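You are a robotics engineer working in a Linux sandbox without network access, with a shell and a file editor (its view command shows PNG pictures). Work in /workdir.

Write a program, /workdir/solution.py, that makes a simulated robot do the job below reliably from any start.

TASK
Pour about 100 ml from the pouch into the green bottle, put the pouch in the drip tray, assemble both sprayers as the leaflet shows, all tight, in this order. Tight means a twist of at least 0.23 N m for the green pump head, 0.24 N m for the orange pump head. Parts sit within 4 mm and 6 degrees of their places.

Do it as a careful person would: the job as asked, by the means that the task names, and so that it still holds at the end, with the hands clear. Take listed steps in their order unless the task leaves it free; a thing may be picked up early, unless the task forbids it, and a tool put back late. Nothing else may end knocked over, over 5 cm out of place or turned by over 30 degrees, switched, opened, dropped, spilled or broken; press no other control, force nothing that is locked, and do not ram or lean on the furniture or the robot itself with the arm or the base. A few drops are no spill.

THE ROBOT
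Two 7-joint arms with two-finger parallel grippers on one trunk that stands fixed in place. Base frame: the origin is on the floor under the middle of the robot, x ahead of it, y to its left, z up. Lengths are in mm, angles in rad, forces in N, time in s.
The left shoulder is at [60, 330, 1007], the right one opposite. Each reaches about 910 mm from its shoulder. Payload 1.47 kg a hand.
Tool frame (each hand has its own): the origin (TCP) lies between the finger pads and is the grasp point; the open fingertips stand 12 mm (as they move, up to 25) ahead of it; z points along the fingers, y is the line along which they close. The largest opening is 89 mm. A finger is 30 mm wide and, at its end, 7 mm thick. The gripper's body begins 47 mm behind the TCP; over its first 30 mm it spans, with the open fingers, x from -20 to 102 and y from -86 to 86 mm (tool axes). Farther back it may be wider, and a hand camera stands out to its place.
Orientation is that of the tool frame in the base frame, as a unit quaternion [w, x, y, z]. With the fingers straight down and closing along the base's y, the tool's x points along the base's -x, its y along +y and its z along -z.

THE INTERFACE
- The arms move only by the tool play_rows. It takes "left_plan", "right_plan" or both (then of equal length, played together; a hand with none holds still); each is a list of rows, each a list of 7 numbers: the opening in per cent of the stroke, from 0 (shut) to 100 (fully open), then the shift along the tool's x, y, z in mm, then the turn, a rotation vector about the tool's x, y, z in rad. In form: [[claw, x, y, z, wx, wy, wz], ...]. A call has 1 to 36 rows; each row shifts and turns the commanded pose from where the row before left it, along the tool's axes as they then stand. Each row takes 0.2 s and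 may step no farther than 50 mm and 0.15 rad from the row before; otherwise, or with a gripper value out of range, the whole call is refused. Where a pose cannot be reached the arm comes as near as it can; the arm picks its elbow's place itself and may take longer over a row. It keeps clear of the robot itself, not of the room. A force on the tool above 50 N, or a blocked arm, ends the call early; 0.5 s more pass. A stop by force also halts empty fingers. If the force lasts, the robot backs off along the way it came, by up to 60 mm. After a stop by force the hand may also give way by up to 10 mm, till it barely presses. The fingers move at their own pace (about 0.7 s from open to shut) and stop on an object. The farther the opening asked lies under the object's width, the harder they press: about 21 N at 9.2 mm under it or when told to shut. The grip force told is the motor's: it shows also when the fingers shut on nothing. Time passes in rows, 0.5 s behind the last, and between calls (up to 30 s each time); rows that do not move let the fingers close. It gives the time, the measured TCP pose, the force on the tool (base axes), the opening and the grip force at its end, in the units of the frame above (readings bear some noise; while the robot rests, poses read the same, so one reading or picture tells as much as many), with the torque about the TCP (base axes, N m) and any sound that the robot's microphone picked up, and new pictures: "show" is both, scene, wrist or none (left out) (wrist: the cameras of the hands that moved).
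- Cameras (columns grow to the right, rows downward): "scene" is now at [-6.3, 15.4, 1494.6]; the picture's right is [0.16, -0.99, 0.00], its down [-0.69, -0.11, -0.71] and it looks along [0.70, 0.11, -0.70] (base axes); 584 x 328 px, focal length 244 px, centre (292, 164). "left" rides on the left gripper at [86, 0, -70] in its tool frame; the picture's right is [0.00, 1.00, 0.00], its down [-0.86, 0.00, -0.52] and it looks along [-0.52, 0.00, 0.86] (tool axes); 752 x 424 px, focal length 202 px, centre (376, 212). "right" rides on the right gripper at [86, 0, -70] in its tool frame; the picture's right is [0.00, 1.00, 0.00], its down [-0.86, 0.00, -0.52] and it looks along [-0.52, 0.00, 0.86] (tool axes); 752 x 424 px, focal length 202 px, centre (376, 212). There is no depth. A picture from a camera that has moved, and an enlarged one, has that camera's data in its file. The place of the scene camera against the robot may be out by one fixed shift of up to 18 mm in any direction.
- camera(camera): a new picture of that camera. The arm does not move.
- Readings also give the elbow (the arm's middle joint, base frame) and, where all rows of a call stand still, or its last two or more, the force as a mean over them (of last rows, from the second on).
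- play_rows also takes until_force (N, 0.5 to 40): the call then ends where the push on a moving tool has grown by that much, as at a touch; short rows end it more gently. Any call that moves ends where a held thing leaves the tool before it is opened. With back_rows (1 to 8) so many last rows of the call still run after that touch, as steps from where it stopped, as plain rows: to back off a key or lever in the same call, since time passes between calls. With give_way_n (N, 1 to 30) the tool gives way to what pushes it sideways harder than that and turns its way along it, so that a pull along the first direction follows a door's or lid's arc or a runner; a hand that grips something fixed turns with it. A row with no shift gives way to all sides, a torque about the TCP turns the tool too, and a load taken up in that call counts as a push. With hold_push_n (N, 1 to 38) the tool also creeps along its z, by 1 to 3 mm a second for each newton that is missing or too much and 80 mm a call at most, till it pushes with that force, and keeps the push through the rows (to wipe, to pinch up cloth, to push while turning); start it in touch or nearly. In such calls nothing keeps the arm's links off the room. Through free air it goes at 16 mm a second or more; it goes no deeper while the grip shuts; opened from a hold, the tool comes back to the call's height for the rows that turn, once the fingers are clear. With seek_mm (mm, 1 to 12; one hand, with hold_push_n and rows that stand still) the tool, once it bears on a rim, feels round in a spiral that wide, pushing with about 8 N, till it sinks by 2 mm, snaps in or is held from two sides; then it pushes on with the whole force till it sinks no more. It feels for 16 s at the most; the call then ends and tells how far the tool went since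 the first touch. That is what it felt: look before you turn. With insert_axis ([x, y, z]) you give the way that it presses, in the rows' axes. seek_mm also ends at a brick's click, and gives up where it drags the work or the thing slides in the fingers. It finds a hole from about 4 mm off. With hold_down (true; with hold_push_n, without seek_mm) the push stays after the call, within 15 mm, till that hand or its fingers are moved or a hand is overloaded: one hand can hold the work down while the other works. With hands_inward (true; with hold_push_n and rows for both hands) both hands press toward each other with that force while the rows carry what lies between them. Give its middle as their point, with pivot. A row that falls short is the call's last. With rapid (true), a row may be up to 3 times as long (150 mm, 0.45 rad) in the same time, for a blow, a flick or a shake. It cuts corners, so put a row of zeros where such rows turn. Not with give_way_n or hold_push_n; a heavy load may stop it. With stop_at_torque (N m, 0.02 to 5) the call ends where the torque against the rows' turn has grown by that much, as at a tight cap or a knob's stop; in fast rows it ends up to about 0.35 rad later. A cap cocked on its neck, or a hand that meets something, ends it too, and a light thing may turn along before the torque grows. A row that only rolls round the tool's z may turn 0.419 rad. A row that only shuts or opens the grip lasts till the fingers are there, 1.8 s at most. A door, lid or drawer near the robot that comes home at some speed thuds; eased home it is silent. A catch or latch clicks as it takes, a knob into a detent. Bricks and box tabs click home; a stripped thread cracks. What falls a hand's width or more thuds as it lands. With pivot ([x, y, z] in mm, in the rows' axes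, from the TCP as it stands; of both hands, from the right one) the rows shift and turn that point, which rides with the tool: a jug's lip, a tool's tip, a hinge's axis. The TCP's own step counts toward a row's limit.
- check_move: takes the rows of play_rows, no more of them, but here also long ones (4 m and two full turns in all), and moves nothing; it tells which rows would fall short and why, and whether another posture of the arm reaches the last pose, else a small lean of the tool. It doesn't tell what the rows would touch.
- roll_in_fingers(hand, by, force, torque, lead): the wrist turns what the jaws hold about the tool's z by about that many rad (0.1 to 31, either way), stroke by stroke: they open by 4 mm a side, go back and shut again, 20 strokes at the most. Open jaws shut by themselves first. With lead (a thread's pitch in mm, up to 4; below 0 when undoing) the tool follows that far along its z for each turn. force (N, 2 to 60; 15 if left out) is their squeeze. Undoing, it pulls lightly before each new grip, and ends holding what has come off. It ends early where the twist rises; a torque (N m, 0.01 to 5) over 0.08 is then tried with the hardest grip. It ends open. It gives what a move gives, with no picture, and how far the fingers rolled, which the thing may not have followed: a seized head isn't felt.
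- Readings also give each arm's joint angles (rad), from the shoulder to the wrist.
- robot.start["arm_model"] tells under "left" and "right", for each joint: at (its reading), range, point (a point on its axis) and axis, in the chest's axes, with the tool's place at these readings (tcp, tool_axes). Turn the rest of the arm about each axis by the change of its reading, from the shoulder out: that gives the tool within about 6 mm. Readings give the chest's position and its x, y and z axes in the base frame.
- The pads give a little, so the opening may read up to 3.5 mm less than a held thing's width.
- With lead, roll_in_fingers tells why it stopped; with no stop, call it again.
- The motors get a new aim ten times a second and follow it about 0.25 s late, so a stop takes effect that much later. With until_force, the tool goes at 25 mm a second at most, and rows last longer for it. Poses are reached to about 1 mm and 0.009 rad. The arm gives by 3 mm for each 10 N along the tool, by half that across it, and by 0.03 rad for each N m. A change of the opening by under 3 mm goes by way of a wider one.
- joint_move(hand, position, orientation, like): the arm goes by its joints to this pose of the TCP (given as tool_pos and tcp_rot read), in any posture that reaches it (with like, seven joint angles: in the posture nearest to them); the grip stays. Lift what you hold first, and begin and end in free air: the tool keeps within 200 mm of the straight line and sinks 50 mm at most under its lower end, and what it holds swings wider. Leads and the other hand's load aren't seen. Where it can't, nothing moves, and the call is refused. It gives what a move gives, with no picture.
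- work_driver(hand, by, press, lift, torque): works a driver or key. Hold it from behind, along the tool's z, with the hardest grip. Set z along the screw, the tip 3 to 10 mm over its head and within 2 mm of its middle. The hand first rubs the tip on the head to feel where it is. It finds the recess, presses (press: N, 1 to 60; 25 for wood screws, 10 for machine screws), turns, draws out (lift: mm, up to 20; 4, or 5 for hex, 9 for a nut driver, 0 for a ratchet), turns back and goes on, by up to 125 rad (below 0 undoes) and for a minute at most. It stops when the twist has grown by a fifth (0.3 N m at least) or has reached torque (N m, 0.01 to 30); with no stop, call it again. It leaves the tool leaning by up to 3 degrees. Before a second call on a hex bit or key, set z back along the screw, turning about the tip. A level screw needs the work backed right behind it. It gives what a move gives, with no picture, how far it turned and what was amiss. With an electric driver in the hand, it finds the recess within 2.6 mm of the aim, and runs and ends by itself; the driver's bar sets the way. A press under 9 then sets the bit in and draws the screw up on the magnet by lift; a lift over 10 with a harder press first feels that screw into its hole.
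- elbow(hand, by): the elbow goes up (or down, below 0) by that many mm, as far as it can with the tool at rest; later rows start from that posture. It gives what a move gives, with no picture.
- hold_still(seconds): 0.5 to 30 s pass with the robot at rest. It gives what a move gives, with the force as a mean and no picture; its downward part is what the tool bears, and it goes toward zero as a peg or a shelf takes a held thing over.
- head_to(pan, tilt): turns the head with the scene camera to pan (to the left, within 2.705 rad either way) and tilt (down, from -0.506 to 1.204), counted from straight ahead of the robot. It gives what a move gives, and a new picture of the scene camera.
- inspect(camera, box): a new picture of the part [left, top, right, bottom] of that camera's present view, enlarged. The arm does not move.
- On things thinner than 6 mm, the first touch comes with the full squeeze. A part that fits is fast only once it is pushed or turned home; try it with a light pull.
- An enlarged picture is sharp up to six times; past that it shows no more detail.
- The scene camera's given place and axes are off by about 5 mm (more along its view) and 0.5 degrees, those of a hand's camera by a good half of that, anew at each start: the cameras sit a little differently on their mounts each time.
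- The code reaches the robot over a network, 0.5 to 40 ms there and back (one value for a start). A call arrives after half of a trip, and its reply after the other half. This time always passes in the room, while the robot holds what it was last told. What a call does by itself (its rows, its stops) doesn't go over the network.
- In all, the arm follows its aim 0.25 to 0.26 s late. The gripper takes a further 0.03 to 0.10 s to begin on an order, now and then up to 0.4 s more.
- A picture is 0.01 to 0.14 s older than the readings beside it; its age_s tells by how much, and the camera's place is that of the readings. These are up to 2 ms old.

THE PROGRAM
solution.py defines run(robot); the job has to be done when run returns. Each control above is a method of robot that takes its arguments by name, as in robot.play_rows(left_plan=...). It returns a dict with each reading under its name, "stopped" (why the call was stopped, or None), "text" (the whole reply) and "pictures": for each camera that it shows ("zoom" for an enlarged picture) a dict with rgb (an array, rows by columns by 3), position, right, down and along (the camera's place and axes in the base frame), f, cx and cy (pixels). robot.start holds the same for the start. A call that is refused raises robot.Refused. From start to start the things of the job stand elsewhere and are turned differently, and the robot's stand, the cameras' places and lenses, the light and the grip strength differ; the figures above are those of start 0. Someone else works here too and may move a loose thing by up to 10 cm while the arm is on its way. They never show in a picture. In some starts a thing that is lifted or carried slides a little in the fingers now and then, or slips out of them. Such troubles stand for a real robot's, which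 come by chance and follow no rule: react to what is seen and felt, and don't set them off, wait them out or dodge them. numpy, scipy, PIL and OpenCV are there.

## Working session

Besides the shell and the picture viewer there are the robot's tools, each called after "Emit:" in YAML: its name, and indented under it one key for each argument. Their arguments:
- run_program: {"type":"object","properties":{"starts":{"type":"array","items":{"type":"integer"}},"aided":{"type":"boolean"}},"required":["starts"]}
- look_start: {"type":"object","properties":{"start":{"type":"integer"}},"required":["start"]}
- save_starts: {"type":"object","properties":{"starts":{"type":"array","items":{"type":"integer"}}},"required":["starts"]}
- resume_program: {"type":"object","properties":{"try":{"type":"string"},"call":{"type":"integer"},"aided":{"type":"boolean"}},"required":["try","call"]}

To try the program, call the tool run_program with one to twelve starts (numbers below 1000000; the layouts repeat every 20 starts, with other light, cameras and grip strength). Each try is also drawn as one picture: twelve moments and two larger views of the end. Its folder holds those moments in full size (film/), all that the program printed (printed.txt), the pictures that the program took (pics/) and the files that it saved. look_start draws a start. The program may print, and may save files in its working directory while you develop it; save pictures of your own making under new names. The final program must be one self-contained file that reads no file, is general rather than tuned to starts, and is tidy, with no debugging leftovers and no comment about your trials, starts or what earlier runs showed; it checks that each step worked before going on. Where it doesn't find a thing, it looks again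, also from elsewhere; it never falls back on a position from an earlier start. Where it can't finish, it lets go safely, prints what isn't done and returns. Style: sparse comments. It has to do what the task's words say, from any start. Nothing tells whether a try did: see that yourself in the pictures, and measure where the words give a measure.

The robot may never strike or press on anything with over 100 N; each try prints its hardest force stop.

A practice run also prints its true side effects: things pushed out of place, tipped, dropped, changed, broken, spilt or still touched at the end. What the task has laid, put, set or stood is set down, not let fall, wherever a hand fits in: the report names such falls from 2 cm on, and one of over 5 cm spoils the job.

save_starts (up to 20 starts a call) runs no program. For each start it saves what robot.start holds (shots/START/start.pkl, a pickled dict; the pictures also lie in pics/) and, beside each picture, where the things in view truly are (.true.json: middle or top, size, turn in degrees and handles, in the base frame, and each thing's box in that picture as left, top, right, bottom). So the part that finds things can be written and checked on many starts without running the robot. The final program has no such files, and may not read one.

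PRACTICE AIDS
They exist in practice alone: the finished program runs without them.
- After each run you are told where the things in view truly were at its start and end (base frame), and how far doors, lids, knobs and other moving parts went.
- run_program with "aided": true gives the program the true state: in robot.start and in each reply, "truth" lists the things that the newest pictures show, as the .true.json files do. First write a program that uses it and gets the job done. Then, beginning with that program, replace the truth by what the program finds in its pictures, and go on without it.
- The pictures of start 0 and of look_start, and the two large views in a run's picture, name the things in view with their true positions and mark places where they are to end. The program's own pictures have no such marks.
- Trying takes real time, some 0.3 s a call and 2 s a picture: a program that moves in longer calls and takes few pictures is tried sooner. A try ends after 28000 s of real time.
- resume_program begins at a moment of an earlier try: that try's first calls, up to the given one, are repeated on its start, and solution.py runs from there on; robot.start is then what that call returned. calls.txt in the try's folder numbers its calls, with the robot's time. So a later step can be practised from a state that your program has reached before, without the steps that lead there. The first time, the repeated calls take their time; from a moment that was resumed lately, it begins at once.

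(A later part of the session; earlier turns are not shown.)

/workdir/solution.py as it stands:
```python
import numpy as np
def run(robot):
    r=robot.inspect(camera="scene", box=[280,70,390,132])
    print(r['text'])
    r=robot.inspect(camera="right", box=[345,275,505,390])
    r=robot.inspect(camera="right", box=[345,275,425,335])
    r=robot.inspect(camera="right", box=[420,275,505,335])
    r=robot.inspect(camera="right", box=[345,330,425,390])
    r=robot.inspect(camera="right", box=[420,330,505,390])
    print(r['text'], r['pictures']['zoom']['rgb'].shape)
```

Emit:
run_program:
  starts: [0]
  aided: true

```text
start 0: the program ran to its end; ended at 0 s after 6 calls; force stops 0; side effects: none; picture: runs/002_start0/film.png
truly, at the start (base frame, mm): pouch middle [588.0, 520.0, 869.0], turned 25.0 degrees; green bottle middle [690.0, 210.0, 824.0], turned -90.0 degrees; spray drip top [800.0, 300.0, 753.0], turned -90.0 degrees; bottle holder middle [735.0, 27.0, 768.0], turned -106.0 degrees; dip tube middle [710.0, -244.0, 848.0], turned -90.0 degrees; orange bottle middle [706.0, -376.0, 824.0], turned -141.0 degrees; dip tube middle [710.0, -296.0, 848.0], turned -90.0 degrees; green pump head middle [641.0, 292.0, 775.0], turned -62.0 degrees; green trigger lever middle [531.0, 266.0, 756.0], turned 94.0 degrees; green nozzle middle [697.0, 347.0, 757.0], turned -148.0 degrees; green sprayer hood middle [626.0, 217.0, 761.0], turned -68.0 degrees; orange pump head middle [606.0, -59.0, 775.0], turned -122.0 degrees; orange trigger lever middle [621.0, -267.0, 756.0], turned -94.0 degrees; orange nozzle middle [583.0, -153.0, 757.0], turned -100.0 degrees; orange sprayer hood middle [579.0, -385.0, 761.0], turned -35.0 degrees
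truly, at the end (base frame, mm): pouch middle [588.0, 520.0, 869.0], turned 25.0 degrees; green bottle middle [690.0, 210.0, 824.0], turned -90.0 degrees; spray drip top [800.0, 300.0, 753.0], turned -90.0 degrees; bottle holder middle [735.0, 27.0, 768.0], turned -106.0 degrees; dip tube middle [710.0, -244.0, 848.0], turned -90.0 degrees; orange bottle middle [706.0, -376.0, 824.0], turned -141.0 degrees; dip tube middle [710.0, -296.0, 848.0], turned -90.0 degrees; green pump head middle [641.0, 292.0, 775.0], turned -62.0 degrees; green trigger lever middle [531.0, 266.0, 756.0], turned 94.0 degrees; green nozzle middle [697.0, 347.0, 757.0], turned -148.0 degrees; green sprayer hood middle [626.0, 217.0, 761.0], turned -68.0 degrees; orange pump head middle [606.0, -59.0, 775.0], turned -122.0 degrees; orange trigger lever middle [621.0, -267.0, 756.0], turned -94.0 degrees; orange nozzle middle [583.0, -153.0, 757.0], turned -100.0 degrees; orange sprayer hood middle [579.0, -385.0, 761.0], turned -35.0 degrees
5.29 times; it has an f, cx and cy of its own
7.07 times; it has an f, cx and cy of its own (424, 752, 3)
```

```bash
cd /workdir; ls -R runs | head -50; cat runs/002_start0/calls.txt
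```

```text
runs:
002_start0

runs/002_start0:
calls.txt
film
film.png
pics
printed.txt
solution.py

runs/002_start0/film:
00_0s.png
01_0s.png
02_0s.png
03_0s.png
04_0s.png
05_0s.png
06_0s.png
07_0s.png
08_0s.png
09_0s.png
10_0s.png
11_0s.png

runs/002_start0/pics:
000_left.json
000_left.png
000_right.json
000_right.png
000_scene.json
000_scene.png
001_zoom.json
001_zoom.png
002_zoom.json
002_zoom.png
003_zoom.json
003_zoom.png
004_zoom.json
004_zoom.png
005_zoom.json
005_zoom.png
006_zoom.json
006_zoom.png
1 0.0 s inspect
2 0.0 s inspect
3 0.0 s inspect
4 0.1 s inspect
5 0.1 s inspect
6 0.1 s inspect
```

View /workdir/runs/002_start0/film.png

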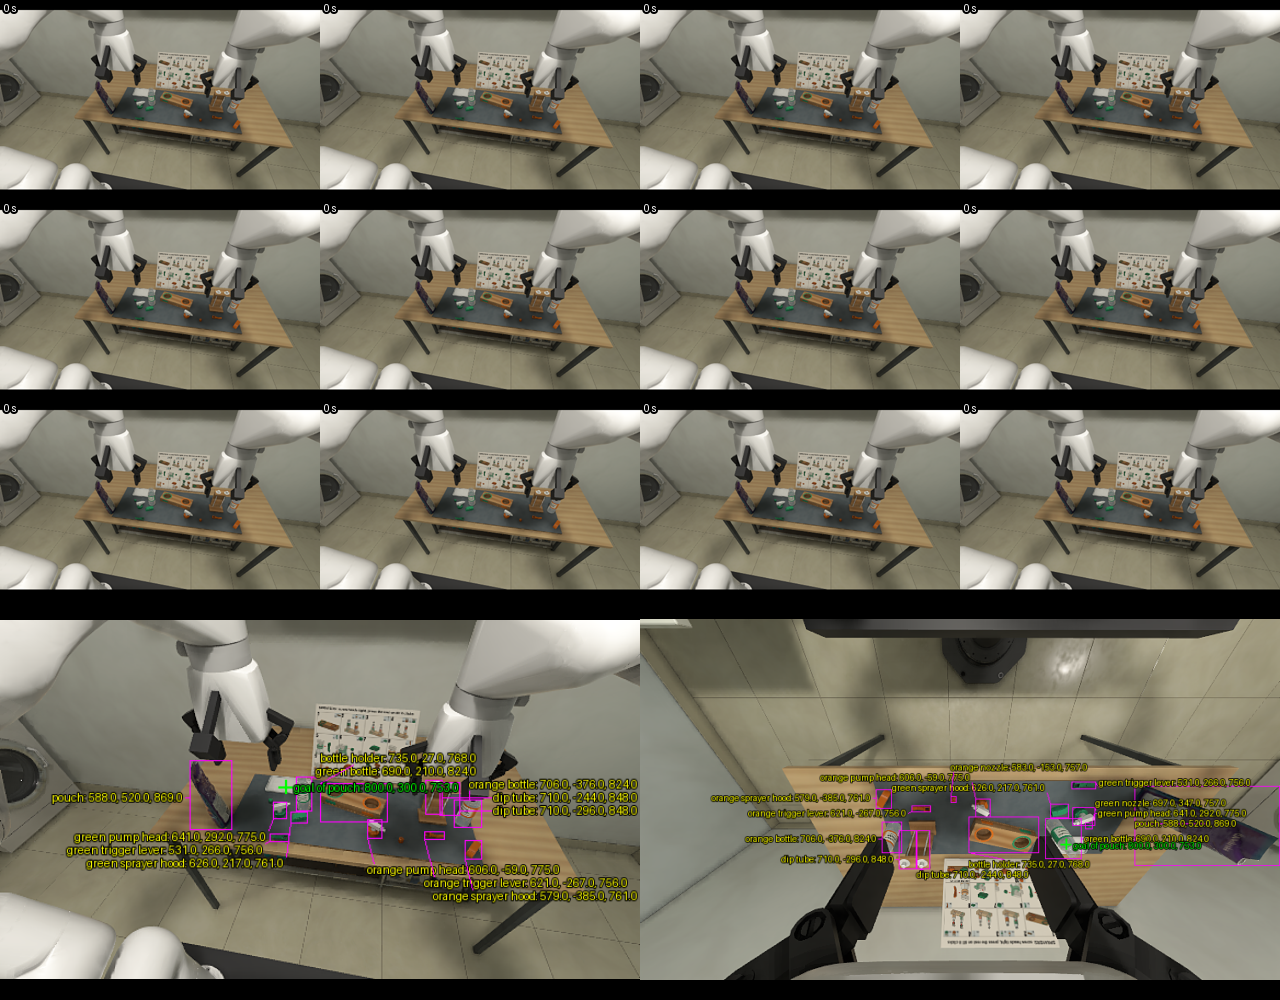

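```bash
cd /workdir; mkdir -p tmp; python3 -c "
from PIL import Image
a=Image.open('runs/002_start0/pics/001_zoom.png'); print(a.size)
b=Image.open('runs/002_start0/pics/002_zoom.png').rotate(180)
a.resize((a.width*2,a.height*2),Image.LANCZOS).save('tmp/a.png')
b.resize((b.width*2,b.height*2),Image.LANCZOS).save('tmp/b.png')
"
```

```text
(584, 328)
```

View /workdir/tmp/a.png

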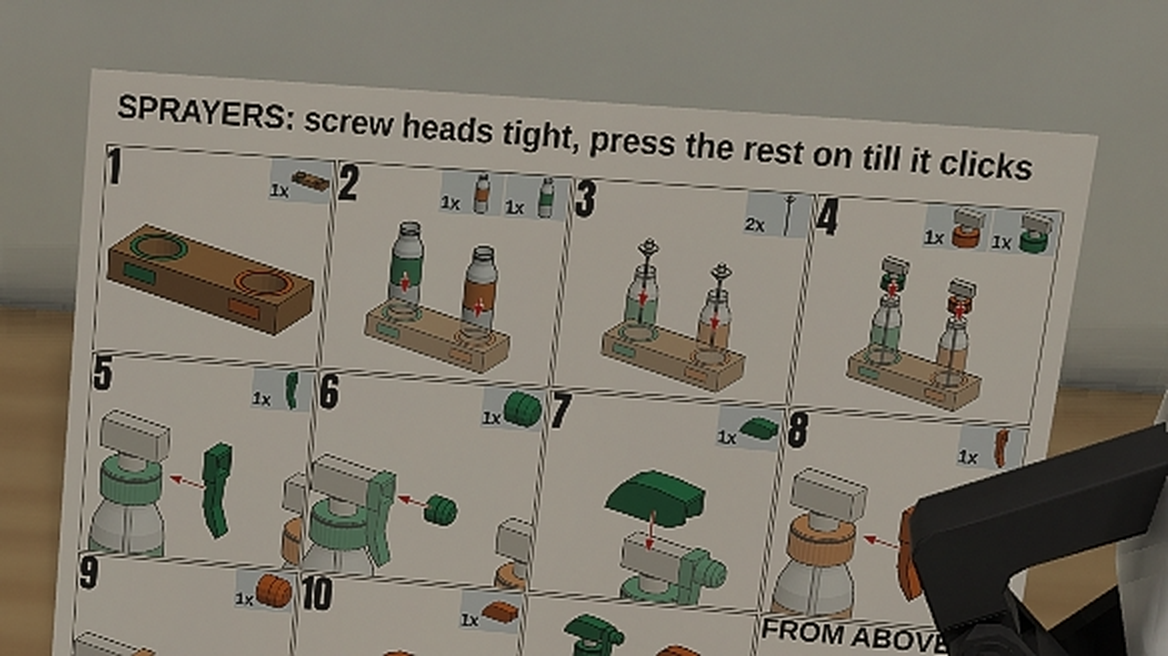

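View /workdir/tmp/b.png

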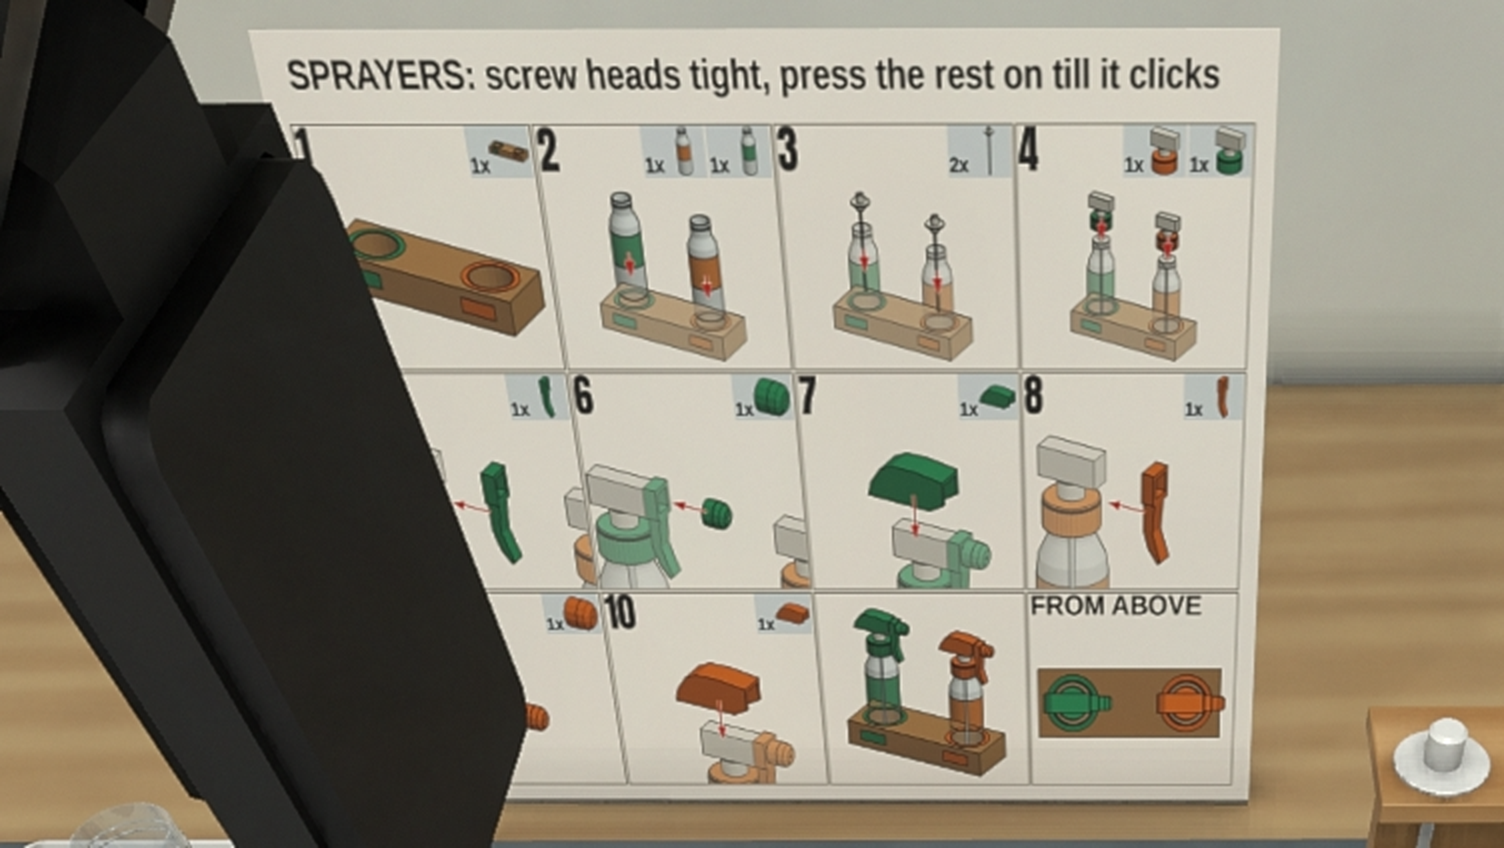

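```bash
cd /workdir; python3 -c "
from PIL import Image
import pickle, numpy as np
ims=[]
for s in range(20):
    d=pickle.load(open(f'shots/{s}/start.pkl','rb'))
    p=d['pictures']['scene']
    print(s,d['left_tool_pos'],d['right_tool_pos'],d['chest position'],d['head pan, tilt'],p['position'],p['f'],d['pictures']['left']['f'],d['pictures']['right']['f'],d['left_joint angles'],d['right_joint angles'], d['left_tcp_rot'])
    ims.append(p['rgb'])
for k in range(2):
    Image.fromarray(np.vstack([np.hstack(ims[k*10+i*3:k*10+i*3+3]) for i in range(3)])).save(f'tmp/m{k}.png')
"
```

```text
0 [333.0, 206.3, 1242.0] [368.7, -131.7, 1187.1] [-0.0, 0.0, 1007.1] [0.159, 0.778] [  -6.3   15.4 1494.6] 244.2 202.2 202.2 [1.367, -0.538, -0.529, 1.613, -0.286, 1.99, -2.358] [1.049, -0.319, -0.361, 1.702, -0.113, 1.74, -2.456] [0.0, 0.0, 1.0, 0.0]
1 [355.2, 164.7, 1212.6] [367.1, -136.4, 1202.3] [0.1, 0.1, 1007.0] [0.138, 0.77] [  -5.4   13.4 1495.3] 266.1 202.2 202.2 [1.269, -0.424, -0.506, 1.663, -0.209, 1.848, -2.398] [1.051, -0.312, -0.365, 1.648, -0.112, 1.785, -2.463] [0.0, 0.0, 1.0, 0.0]
2 [356.2, 162.3, 1196.1] [359.4, -155.2, 1230.1] [0.2, -0.1, 1007.2] [0.077, 0.789] [  -6.     7.3 1493.5] 232.5 202.2 202.2 [1.225, -0.436, -0.48, 1.733, -0.202, 1.796, -2.403] [1.138, -0.335, -0.431, 1.564, -0.145, 1.88, -2.459] [0.0, 0.0, 1.0, 0.0]
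3 [356.9, 161.1, 1190.6] [302.6, -105.3, 1266.2] [0.0, 0.1, 1006.9] [0.101, 0.803] [  -7.1    9.6 1492.1] 204.2 202.2 202.2 [1.045, -0.407, -0.368, 1.754, -0.145, 1.768, -2.464] [0.689, -0.269, 0.042, 1.422, 0.012, 1.988, -2.409] [0.0, 0.0, 1.0, 0.0]
4 [362.6, 147.9, 1215.3] [353.6, -168.6, 1244.6] [-0.1, -0.1, 1006.9] [0.08, 0.812] [  -7.4    7.6 1491.3] 247.1 202.2 202.2 [1.143, -0.34, -0.433, 1.616, -0.145, 1.833, -2.447] [1.204, -0.358, -0.475, 1.522, -0.173, 1.936, -2.449] [0.0, 0.0, 1.0, 0.0]
5 [303.3, 103.6, 1268.2] [342.5, -189.6, 1239.6] [-0.2, -0.1, 1006.9] [-0.094, 0.791] [  -6.3   -9.1 1493.2] 240.4 202.2 202.2 [0.688, -0.258, 0.045, 1.405, 0.012, 1.995, -2.405] [1.236, -0.45, -0.48, 1.595, -0.218, 1.943, -2.424] [0.0, 0.0, 1.0, 0.0]
6 [368.5, 132.4, 1188.8] [337.9, -198.1, 1219.7] [0.0, 0.1, 1007.0] [-0.059, 0.808] [  -7.    -5.6 1491.6] 258.9 202.2 202.2 [1.11, -0.328, -0.405, 1.696, -0.129, 1.747, -2.44] [1.15, -0.503, -0.428, 1.707, -0.213, 1.89, -2.438] [0.0, 0.0, 1.0, 0.0]
7 [352.3, 171.0, 1189.5] [375.9, -109.6, 1202.9] [-0.0, 0.0, 1007.1] [0.218, 0.801] [  -8.7   20.7 1492.4] 242.6 202.2 202.2 [0.986, -0.433, -0.332, 1.782, -0.14, 1.77, -2.485] [0.857, -0.218, -0.201, 1.58, -0.044, 1.775, -2.491] [0.0, 0.0, 1.0, 0.0]
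8 [309.3, 83.7, 1278.5] [331.3, -208.9, 1276.5] [0.1, -0.0, 1006.9] [0.012, 0.778] [-5.0000e+00  1.2000e+00  1.4945e+03] 260.5 202.2 202.2 [0.501, -0.178, 0.22, 1.286, 0.044, 2.028, -2.405] [1.438, -0.475, -0.571, 1.438, -0.288, 2.094, -2.368] [0.0, 0.0, 1.0, 0.0]
9 [373.4, 117.5, 1199.0] [288.8, -139.1, 1274.1] [0.1, -0.1, 1006.9] [-0.038, 0.822] [  -7.7   -3.6 1490.4] 255.2 202.2 202.2 [0.826, -0.244, -0.183, 1.618, -0.045, 1.765, -2.503] [0.826, -0.351, -0.082, 1.463, -0.031, 2.028, -2.407] [0.0, 0.0, 1.0, 0.0]
10 [379.3, 97.9, 1187.1] [322.6, -222.0, 1178.0] [-0.0, 0.1, 1007.0] [-0.091, 0.78] [  -5.6   -8.8 1494.3] 199.1 202.2 202.2 [0.843, -0.208, -0.176, 1.62, -0.037, 1.726, -2.478] [1.192, -0.675, -0.445, 1.929, -0.281, 1.829, -2.381] [0.0, 0.0, 1.0, 0.0]
11 [308.4, 87.0, 1262.7] [362.7, -147.4, 1191.6] [-0.1, -0.1, 1007.1] [-0.012, 0.82] [-7.7000e+00 -1.1000e+00  1.4904e+03] 223.3 202.2 202.2 [0.773, -0.225, 0.002, 1.395, 0.0, 1.97, -2.367] [1.14, -0.377, -0.428, 1.719, -0.155, 1.766, -2.433] [0.001, 0.0, 1.0, 0.0]
12 [355.1, 165.1, 1193.2] [309.4, -82.5, 1256.0] [0.0, 0.1, 1007.0] [-0.007, 0.77] [-4.5000e+00 -6.0000e-01  1.4953e+03] 255.5 202.2 202.2 [1.025, -0.414, -0.354, 1.754, -0.143, 1.777, -2.473] [0.698, -0.225, 0.063, 1.417, 0.016, 1.95, -2.375] [0.0, 0.0, 1.0, 0.0]
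13 [316.8, 47.6, 1262.7] [328.4, -213.1, 1245.1] [0.1, 0.1, 1006.9] [-0.124, 0.822] [  -8.4  -11.7 1490.4] 215.6 202.2 202.2 [0.698, -0.108, 0.119, 1.276, 0.014, 1.974, -2.321] [1.306, -0.539, -0.494, 1.614, -0.271, 1.997, -2.384] [0.0, 0.0, 1.0, 0.0]
14 [369.3, 130.2, 1198.5] [300.4, -111.4, 1277.9] [0.1, 0.0, 1006.9] [0.021, 0.799] [  -6.4    1.9 1492.4] 221.0 202.2 202.2 [1.155, -0.312, -0.438, 1.649, -0.134, 1.777, -2.433] [0.806, -0.258, -0.049, 1.37, -0.014, 2.028, -2.389] [0.0, 0.0, 1.0, 0.0]
15 [354.2, 166.8, 1255.1] [357.6, -159.2, 1179.1] [0.0, 0.0, 1006.9] [0.038, 0.756] [  -3.7    3.8 1496.8] 205.9 202.2 202.2 [1.051, -0.307, -0.382, 1.466, -0.122, 1.957, -2.503] [1.126, -0.433, -0.421, 1.798, -0.175, 1.74, -2.431] [0.001, 0.0, 1.0, -0.001]
16 [359.5, 155.3, 1240.7] [362.5, -148.2, 1192.7] [-0.1, -0.2, 1007.0] [0.056, 0.791] [  -5.9    5.4 1493.3] 255.5 202.2 202.2 [0.895, -0.286, -0.267, 1.513, -0.079, 1.904, -2.529] [1.14, -0.377, -0.428, 1.716, -0.157, 1.77, -2.435] [0.0, 0.0, 1.0, 0.0]
17 [356.5, 162.4, 1201.6] [367.3, -135.8, 1218.0] [0.1, -0.1, 1006.9] [-0.051, 0.805] [  -6.8   -4.8 1491.9] 207.1 202.2 202.2 [0.923, -0.38, -0.286, 1.712, -0.106, 1.794, -2.508] [1.04, -0.283, -0.36, 1.574, -0.101, 1.831, -2.475] [0.0, 0.0, 1.0, 0.0]
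18 [351.1, 173.4, 1243.0] [380.2, -93.9, 1214.9] [0.1, 0.2, 1007.0] [0.045, 0.799] [  -6.4    4.2 1492.5] 250.8 202.2 202.2 [0.822, -0.332, -0.227, 1.546, -0.079, 1.916, -2.562] [0.618, -0.152, 0.016, 1.482, 0.002, 1.812, -2.508] [0.0, 0.0, 1.0, 0.0]
19 [350.4, 175.1, 1188.6] [376.2, -107.9, 1232.8] [0.2, -0.0, 1007.0] [0.0, 0.756] [-3.7000e+00  1.0000e-01  1.4967e+03] 217.3 202.2 202.2 [1.042, -0.457, -0.368, 1.796, -0.162, 1.773, -2.466] [0.637, -0.157, -0.021, 1.429, -0.003, 1.869, -2.525] [0.0, 0.0, 1.0, 0.0]
```

View /workdir/tmp/m0.png

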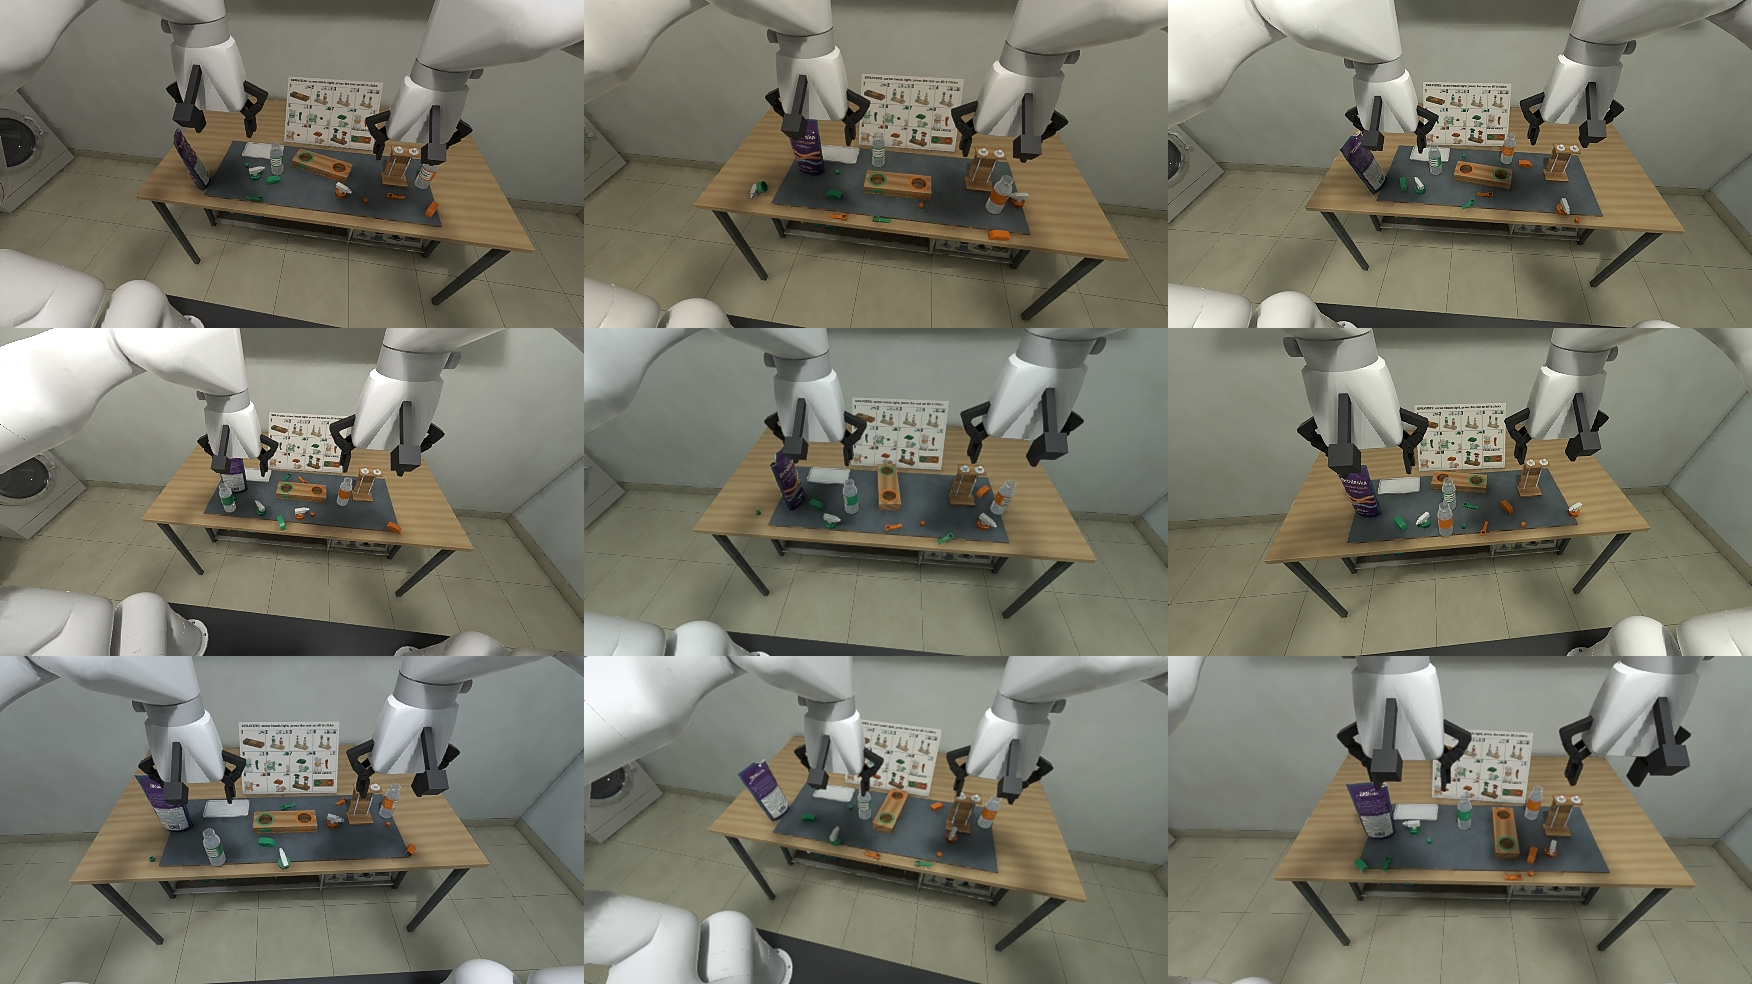

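View /workdir/tmp/m1.png

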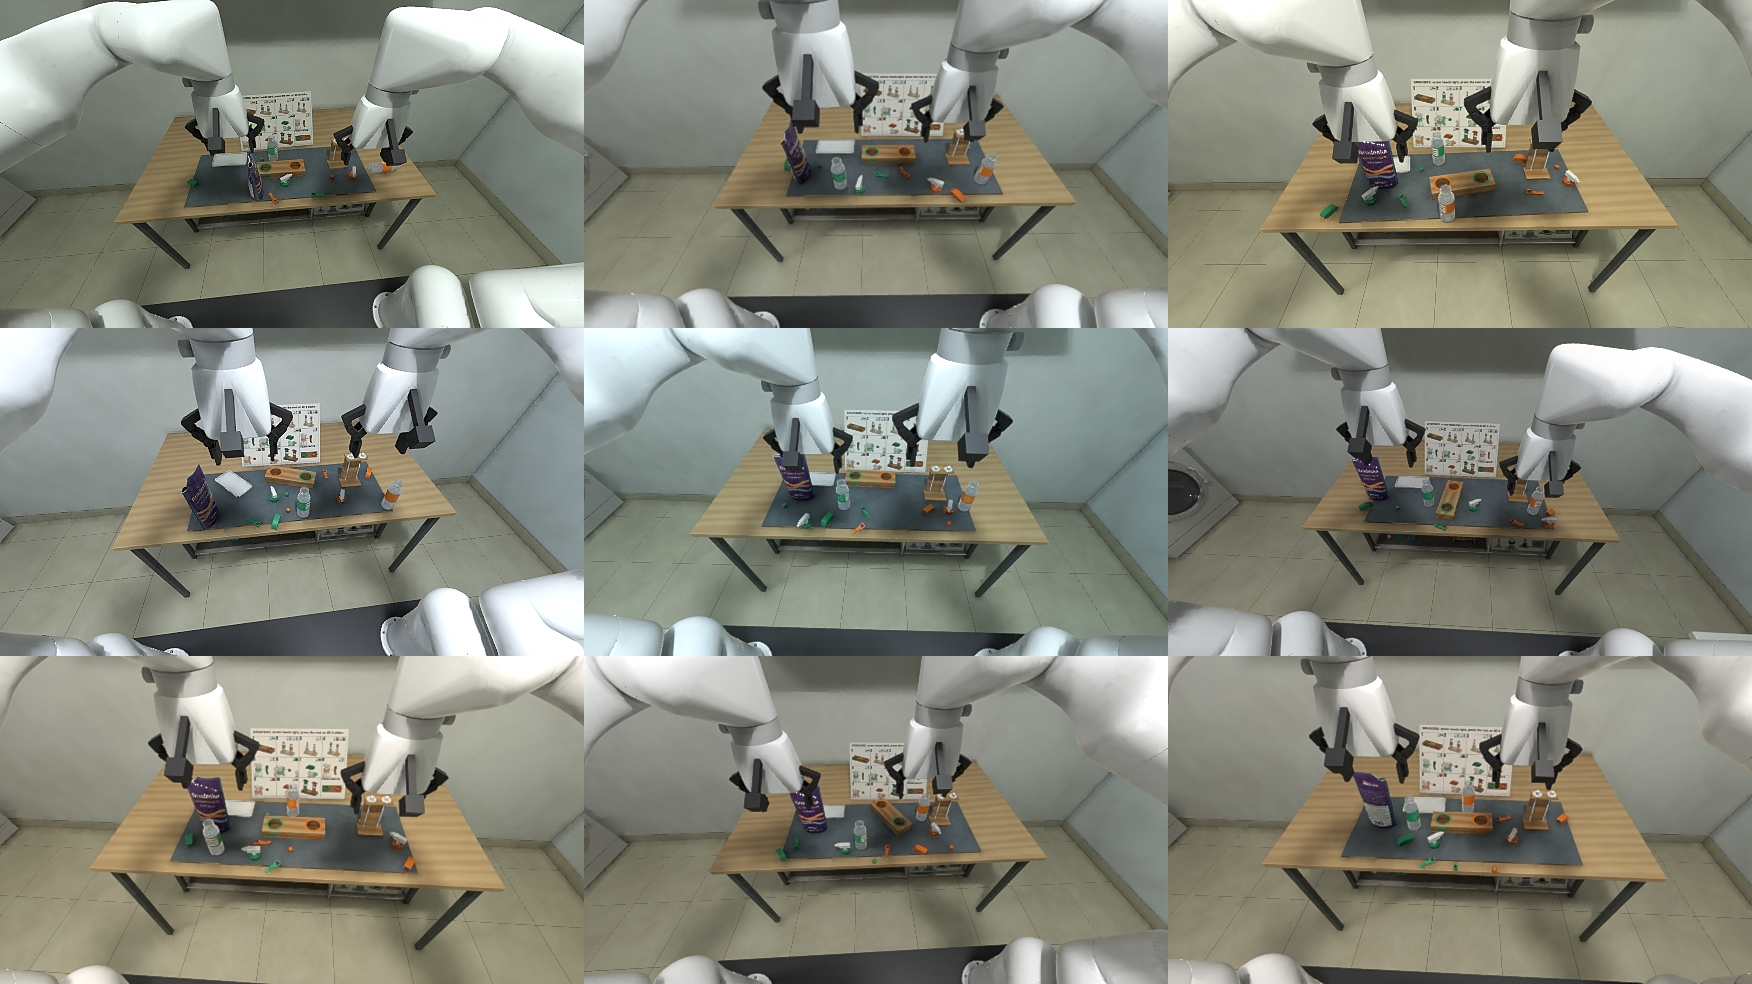

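```bash
mkdir -p /workdir/dev; cd /workdir/dev; cat > base0.py <<'E'
import time, pickle
import numpy as np
import cv2
from scipy.spatial.transform import Rotation as Rot

Z = np.array([0.0, 0.0, 1.0])
def unit(v):
    v = np.asarray(v, float); return v / np.linalg.norm(v)
def rot(v): return Rot.from_rotvec(v).as_matrix()
def rotvec(R): return Rot.from_matrix(R).as_rotvec()
def rz(a): return rot([0, 0, a])
def frame(z, x):
    z = unit(z); x = unit(np.asarray(x, float) - z * np.dot(x, z))
    return np.column_stack([x, np.cross(z, x), z])
def hd(a): return np.array([np.cos(a), np.sin(a), 0.0])
D = np.radians
DOWN = np.diag([-1.0, 1.0, -1.0])
np.set_printoptions(precision=2, suppress=True, linewidth=200)

class Bot:
    def __init__(s, robot):
        s.r = robot; s.last = dict(robot.start)
        s.grip = {h: min(100, s.last[h + '_width'] / .89) if s.last[h+'_gripper_force'] < 1 else 0 for h in ('left', 'right')}
        s.truth = {}
        s.note(robot.start)
    def note(s, r):
        s.last.update(r)
        n = 0
        for t in r.get('truth') or []:
            nm = t['name']
            if nm == 'dip tube':
                nm += str(n); n += 1
            s.truth[nm] = t
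    def call(s, name, **k):
        r = getattr(s.r, name)(**k); s.note(r); return r
    def pose(s, h):
        w, x, y, z = s.last[h + '_tcp_rot']
        return np.array(s.last[h + '_tool_pos'], float), Rot.from_quat([x, y, z, w]).as_matrix()
    def rows(s, p0, R0, p1, R1, g, step=40, turn=.12):
        w = rotvec(R0.T @ R1)
        n = int(max(1, np.ceil(np.linalg.norm(p1 - p0) / step), np.ceil(np.linalg.norm(w) / turn)))
        out = []
        for i in range(n):
            R = R0 @ rot(w * i / n)
            out.append([float(g), *(R.T @ (p1 - p0) / n).tolist(), *(w / n).tolist()])
        return out
    def move(s, h, p=None, R=None, g=None, step=40, turn=.12, v=False, still=0, **k):
        p0, R0 = s.pose(h)
        p = p0 if p is None else np.asarray(p, float); R = R0 if R is None else R
        if g is not None: s.grip[h] = g
        rows = s.rows(p0, R0, p, R, s.grip[h], step, turn) + [[float(s.grip[h]), 0, 0, 0, 0, 0, 0]] * still
        for i in range(0, len(rows), 36):
            r = s.call('play_rows', **{h + '_plan': rows[i:i + 36]}, **k)
            if r['stopped']: break
        p1, R1 = s.pose(h)
        print(f"t={r['t']:.1f} move {h} to {p} err {p1-p} {np.degrees(rotvec(R1@R.T))} F {r[h+'_force']} T {r[h+'_torque']} w {r[h+'_width']} gf {r[h+'_gripper_force']} stop {r['stopped']} {s.extra(r)}")
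        if v: print(r['text'])
        return r
    def extra(s, r):
        return [l for l in r['text'].split('\n') if not l.startswith(('t:', 'left_', 'right_', 'chest', 'head pan'))]
    def setgrip(s, h, g, n=1):
        s.grip[h] = g
        r = s.call('play_rows', **{h + '_plan': [[float(g), 0, 0, 0, 0, 0, 0]] * n})
        print(f"t={r['t']:.1f} grip {h} {g} F {r[h+'_force']} T {r[h+'_torque']} w {r[h+'_width']} gf {r[h+'_gripper_force']} stop {r['stopped']} {s.extra(r)}")
        return r
    def jmove(s, h, p, R, like=None):
        x, y, z, w = Rot.from_matrix(R).as_quat()
        k = {} if like is None else {'like': [float(a) for a in like]}
        r = s.call('joint_move', hand=h, position=[float(a) for a in p], orientation=[float(a) for a in (w, x, y, z)], **k)
        p1, R1 = s.pose(h)
        print(f"t={r['t']:.1f} jmove {h} to {np.array(p)} err {p1-p} {np.degrees(rotvec(R1@R.T))} q {r[h+'_joint angles']} {s.extra(r)}")
        return r
    def zoom(s, h, P, mag=6):
        p, R = s.pose(h)
        c = p + R @ [86, 0, -70]
        d = R.T @ (np.asarray(P, float) - c)
        al = np.dot(d, [-.517, 0, .856])
        u = 376 + 202.2 * d[1] / al; v = 212 + 202.2 * np.dot(d, [-.856, 0, -.517]) / al
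        w, hh = 376 / mag, 212 / mag
        u = np.clip(u, w, 752 - w); v = np.clip(v, hh, 424 - hh)
        r = s.call('inspect', camera=h, box=[float(u - w), float(v - hh), float(u + w), float(v + hh)])
        return r['pictures']['zoom']
    def T(s, n): return np.array(s.truth[n].get('centre', s.truth[n].get('top')), float)
    def yaw(s, n): return D(s.truth[n]['yaw'])
CAM_P = np.array([86., 0, -70]); CAM_R = np.column_stack([[0, 1, 0], [-.856, 0, -.517], [-.517, 0, .856]])
CAM_R = Rot.from_matrix(CAM_R).as_matrix()
def campose(eye, at, up):
    al = unit(np.asarray(at, float) - eye); dn = -unit(np.asarray(up, float) - al * np.dot(up, al))
    Rc = np.column_stack([np.cross(dn, al), dn, al])
    R = Rc @ CAM_R.T
    return np.asarray(eye, float) - R @ CAM_P, R
E
cat > e1.py <<'E'
def run(robot):
    import os, sys
    print(os.getcwd(), sys.version, os.cpu_count())
    b = Bot(robot)
    print(robot.start['truth'])
    t0=time.time()
    b.move('right', [450,-200,1050], DOWN, v=True)
    print(time.time()-t0)
    for n in ['orange pump head','orange nozzle','orange trigger lever','orange sprayer hood']:
        P=b.T(n)
        b.move('right', [P[0],P[1],1000], DOWN)
        b.move('right', [P[0]-10,P[1],850], DOWN)
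        t0=time.time()
        b.zoom('right',P,4)
        print('zoom',time.time()-t0)
        b.move('right', [P[0]-10,P[1],1000], DOWN)
        b.move('right', [P[0]+86,P[1],970], DOWN)
        b.zoom('right',P,6)
    r=b.call('camera',camera='right')
    print(r['text'], r.keys())
    b.zoom('right',b.T('dip tube0')+[0,-26,60],2)
    b.move('right', [550,-270,970], DOWN)
    b.zoom('right',b.T('dip tube0')+[0,-26,0],2.5)
    b.move('right', [735,0,1000], DOWN)
    b.zoom('right',b.T('bottle holder'),4)
    b.move('right', [400,-300,1100], DOWN)
    P=b.T('pouch')
    b.move('left', [P[0],P[1],1100], DOWN)
    b.zoom('left',P+[0,0,110],3)
    b.move('left', [P[0]+60,P[1]-200,1060], DOWN)
    b.zoom('left',P+[0,0,80],1.5)
    b.move('left', [400,400,1200], DOWN)
    r=b.call('camera',camera='scene')
    b.call('inspect',camera='scene',box=[130,120,260,195])
E
cat base0.py e1.py > ../solution.py
```

```text
(no output)
```

Emit:
run_program:
  starts: [0]
  aided: true

```text
start 0: the program ran to its end; ended at 43 s after 39 calls; force stops 0; side effects: none; picture: runs/003_start0/film.png
truly, at the start (base frame, mm): pouch middle [588.0, 520.0, 869.0], turned 25.0 degrees; green bottle middle [690.0, 210.0, 824.0], turned -90.0 degrees; spray drip top [800.0, 300.0, 753.0], turned -90.0 degrees; bottle holder middle [735.0, 27.0, 768.0], turned -106.0 degrees; dip tube middle [710.0, -244.0, 848.0], turned -90.0 degrees; orange bottle middle [706.0, -376.0, 824.0], turned -141.0 degrees; dip tube middle [710.0, -296.0, 848.0], turned -90.0 degrees; green pump head middle [641.0, 292.0, 775.0], turned -62.0 degrees; green trigger lever middle [531.0, 266.0, 756.0], turned 94.0 degrees; green nozzle middle [697.0, 347.0, 757.0], turned -148.0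 degrees; green sprayer hood middle [626.0, 217.0, 761.0], turned -68.0 degrees; orange pump head middle [606.0, -59.0, 775.0], turned -122.0 degrees; orange trigger lever middle [621.0, -267.0, 756.0], turned -94.0 degrees; orange nozzle middle [583.0, -153.0, 757.0], turned -100.0 degrees; orange sprayer hood middle [579.0, -385.0, 761.0], turned -35.0 degrees
truly, at the end (base frame, mm): pouch middle [588.0, 520.0, 869.0], turned 25.0 degrees; green bottle middle [690.0, 210.0, 824.0], turned -90.0 degrees; spray drip top [800.0, 300.0, 753.0], turned -90.0 degrees; bottle holder middle [735.0, 27.0, 768.0], turned -106.0 degrees; dip tube middle [710.0, -244.0, 848.0], turned -90.0 degrees; orange bottle middle [706.0, -376.0, 824.0], turned -141.0 degrees; dip tube middle [710.0, -296.0, 848.0], turned -90.0 degrees; green pump head middle [641.0, 292.0, 775.0], turned -62.0 degrees; green trigger lever middle [531.0, 266.0, 756.0], turned 94.0 degrees; green nozzle middle [697.0, 347.0, 757.0], turned -148.0 degrees; green sprayer hood middle [626.0, 217.0, 761.0], turned -68.0 degrees; orange pump head middle [606.0, -59.0, 775.0], turned -122.0 degrees; orange trigger lever middle [621.0, -267.0, 756.0], turned -94.0 degrees; orange nozzle middle [583.0, -153.0, 757.0], turned -100.0 degrees; orange sprayer hood middle [579.0, -385.0, 761.0], turned -35.0 degrees; tube stand middle [710.0, -270.0, 830.0], turned -90.0 degrees
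0.  -0.2] [-0.11  0.    0.23] F [-0.2, -0.4, 0.0] T [0.02, 0.0, 0.01] w 88.9 gf 0.1 stop None ["right joints allow a turn about the tool's z of: [6.283, 0.0]"]
t=24.5 move right to [ 579. -385. 1000.] err [0.6 0.1 0.1] [-0.23 -0.23  0.11] F [-0.6, 0.0, -1.0] T [0.05, -0.02, -0.02] w 88.9 gf 0.0 stop None ["right joints allow a turn about the tool's z of: [6.283, -0.524]"]
t=26.0 move right to [ 569. -385.  850.] err [-1.2  0.9  0.2] [ 0.11  0.11 -0.23] F [0.1, 1.0, 0.8] T [-0.01, 0.03, -0.01] w 88.9 gf 0.0 stop None ["right joints allow a turn about the tool's z of: [6.283, -0.524]"]
zoom 0.700678825378418
t=27.3 move right to [ 569. -385. 1000.] err [0.6 0.  1.5] [ 0.   -0.23 -0.23] F [0.4, 0.9, -1.2] T [0.02, -0.01, -0.01] w 88.9 gf 0.0 stop None ["right joints allow a turn about the tool's z of: [6.283, -0.524]"]
t=28.4 move right to [ 665. -385.  970.] err [-0.3  1.   2.2] [0.34 0.23 0.23] F [1.2, 0.1, -0.3] T [-0.01, -0.01, 0.03] w 88.9 gf 0.1 stop None ["right joints allow a turn about the tool's z of: [6.283, -0.175]"]
taken dict_keys(['stopped', 'text', 'taken', 'truth', 'pictures'])
t=30.0 move right to [ 550. -270.  970.] err [-0.7 -2.1 -3.6] [-0.34  0.11  0.11] F [0.3, 0.1, 0.8] T [0.06, -0.02, 0.02] w 88.9 gf 0.0 stop None ["right joints allow a turn about the tool's z of: [5.934, -0.698]"]
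t=32.0 move right to [ 735.    0. 1000.] err [-46.3 -66.5  -5.8] [ 0.11 -0.23  0.  ] F [0.4, 1.1, 1.0] T [0.0, 0.0, 0.0] w 88.9 gf 0.0 stop None ['right hand out of reach, approached as far as the arm can: row 7 (row 7: the arm is stretched; short by 9.0 mm and 0.0 rad)', "right joints allow a turn about the tool's z of: [5.76, -0.349]"]
t=34.8 move right to [ 400. -300. 1100.] err [ 0.3  1.7 -2.4] [ 0.   -0.34  0.34] F [-1.0, 0.9, -0.1] T [0.0, -0.02, 0.01] w 88.9 gf 0.0 stop None ["right joints allow a turn about the tool's z of: [5.934, -1.396]"]
t=38.2 move left to [ 588.  520. 1100.] err [-0.5  0.1  0.5] [0. 0. 0.] F [-0.3, 0.5, -0.5] T [-0.05, -0.05, 0.03] w 88.9 gf 0.0 stop None ["left joints allow a turn about the tool's z of: [0.0, -6.283]"]
t=40.0 move left to [ 648.  320. 1060.] err [ 0.1 -0.8 -1.3] [0.11 0.11 0.23] F [0.4, -0.2, 0.4] T [-0.06, -0.02, 0.01] w 88.9 gf 0.1 stop None ["left joints allow a turn about the tool's z of: [0.349, -6.109]"]
t=42.8 move left to [ 400.  400. 1200.] err [2.2 0.  0.6] [0. 0. 0.] F [0.3, 0.1, -0.6] T [-0.01, 0.02, -0.01] w 88.9 gf 0.1 stop None ["left joints allow a turn about the tool's z of: [0.873, -6.283]"]
```

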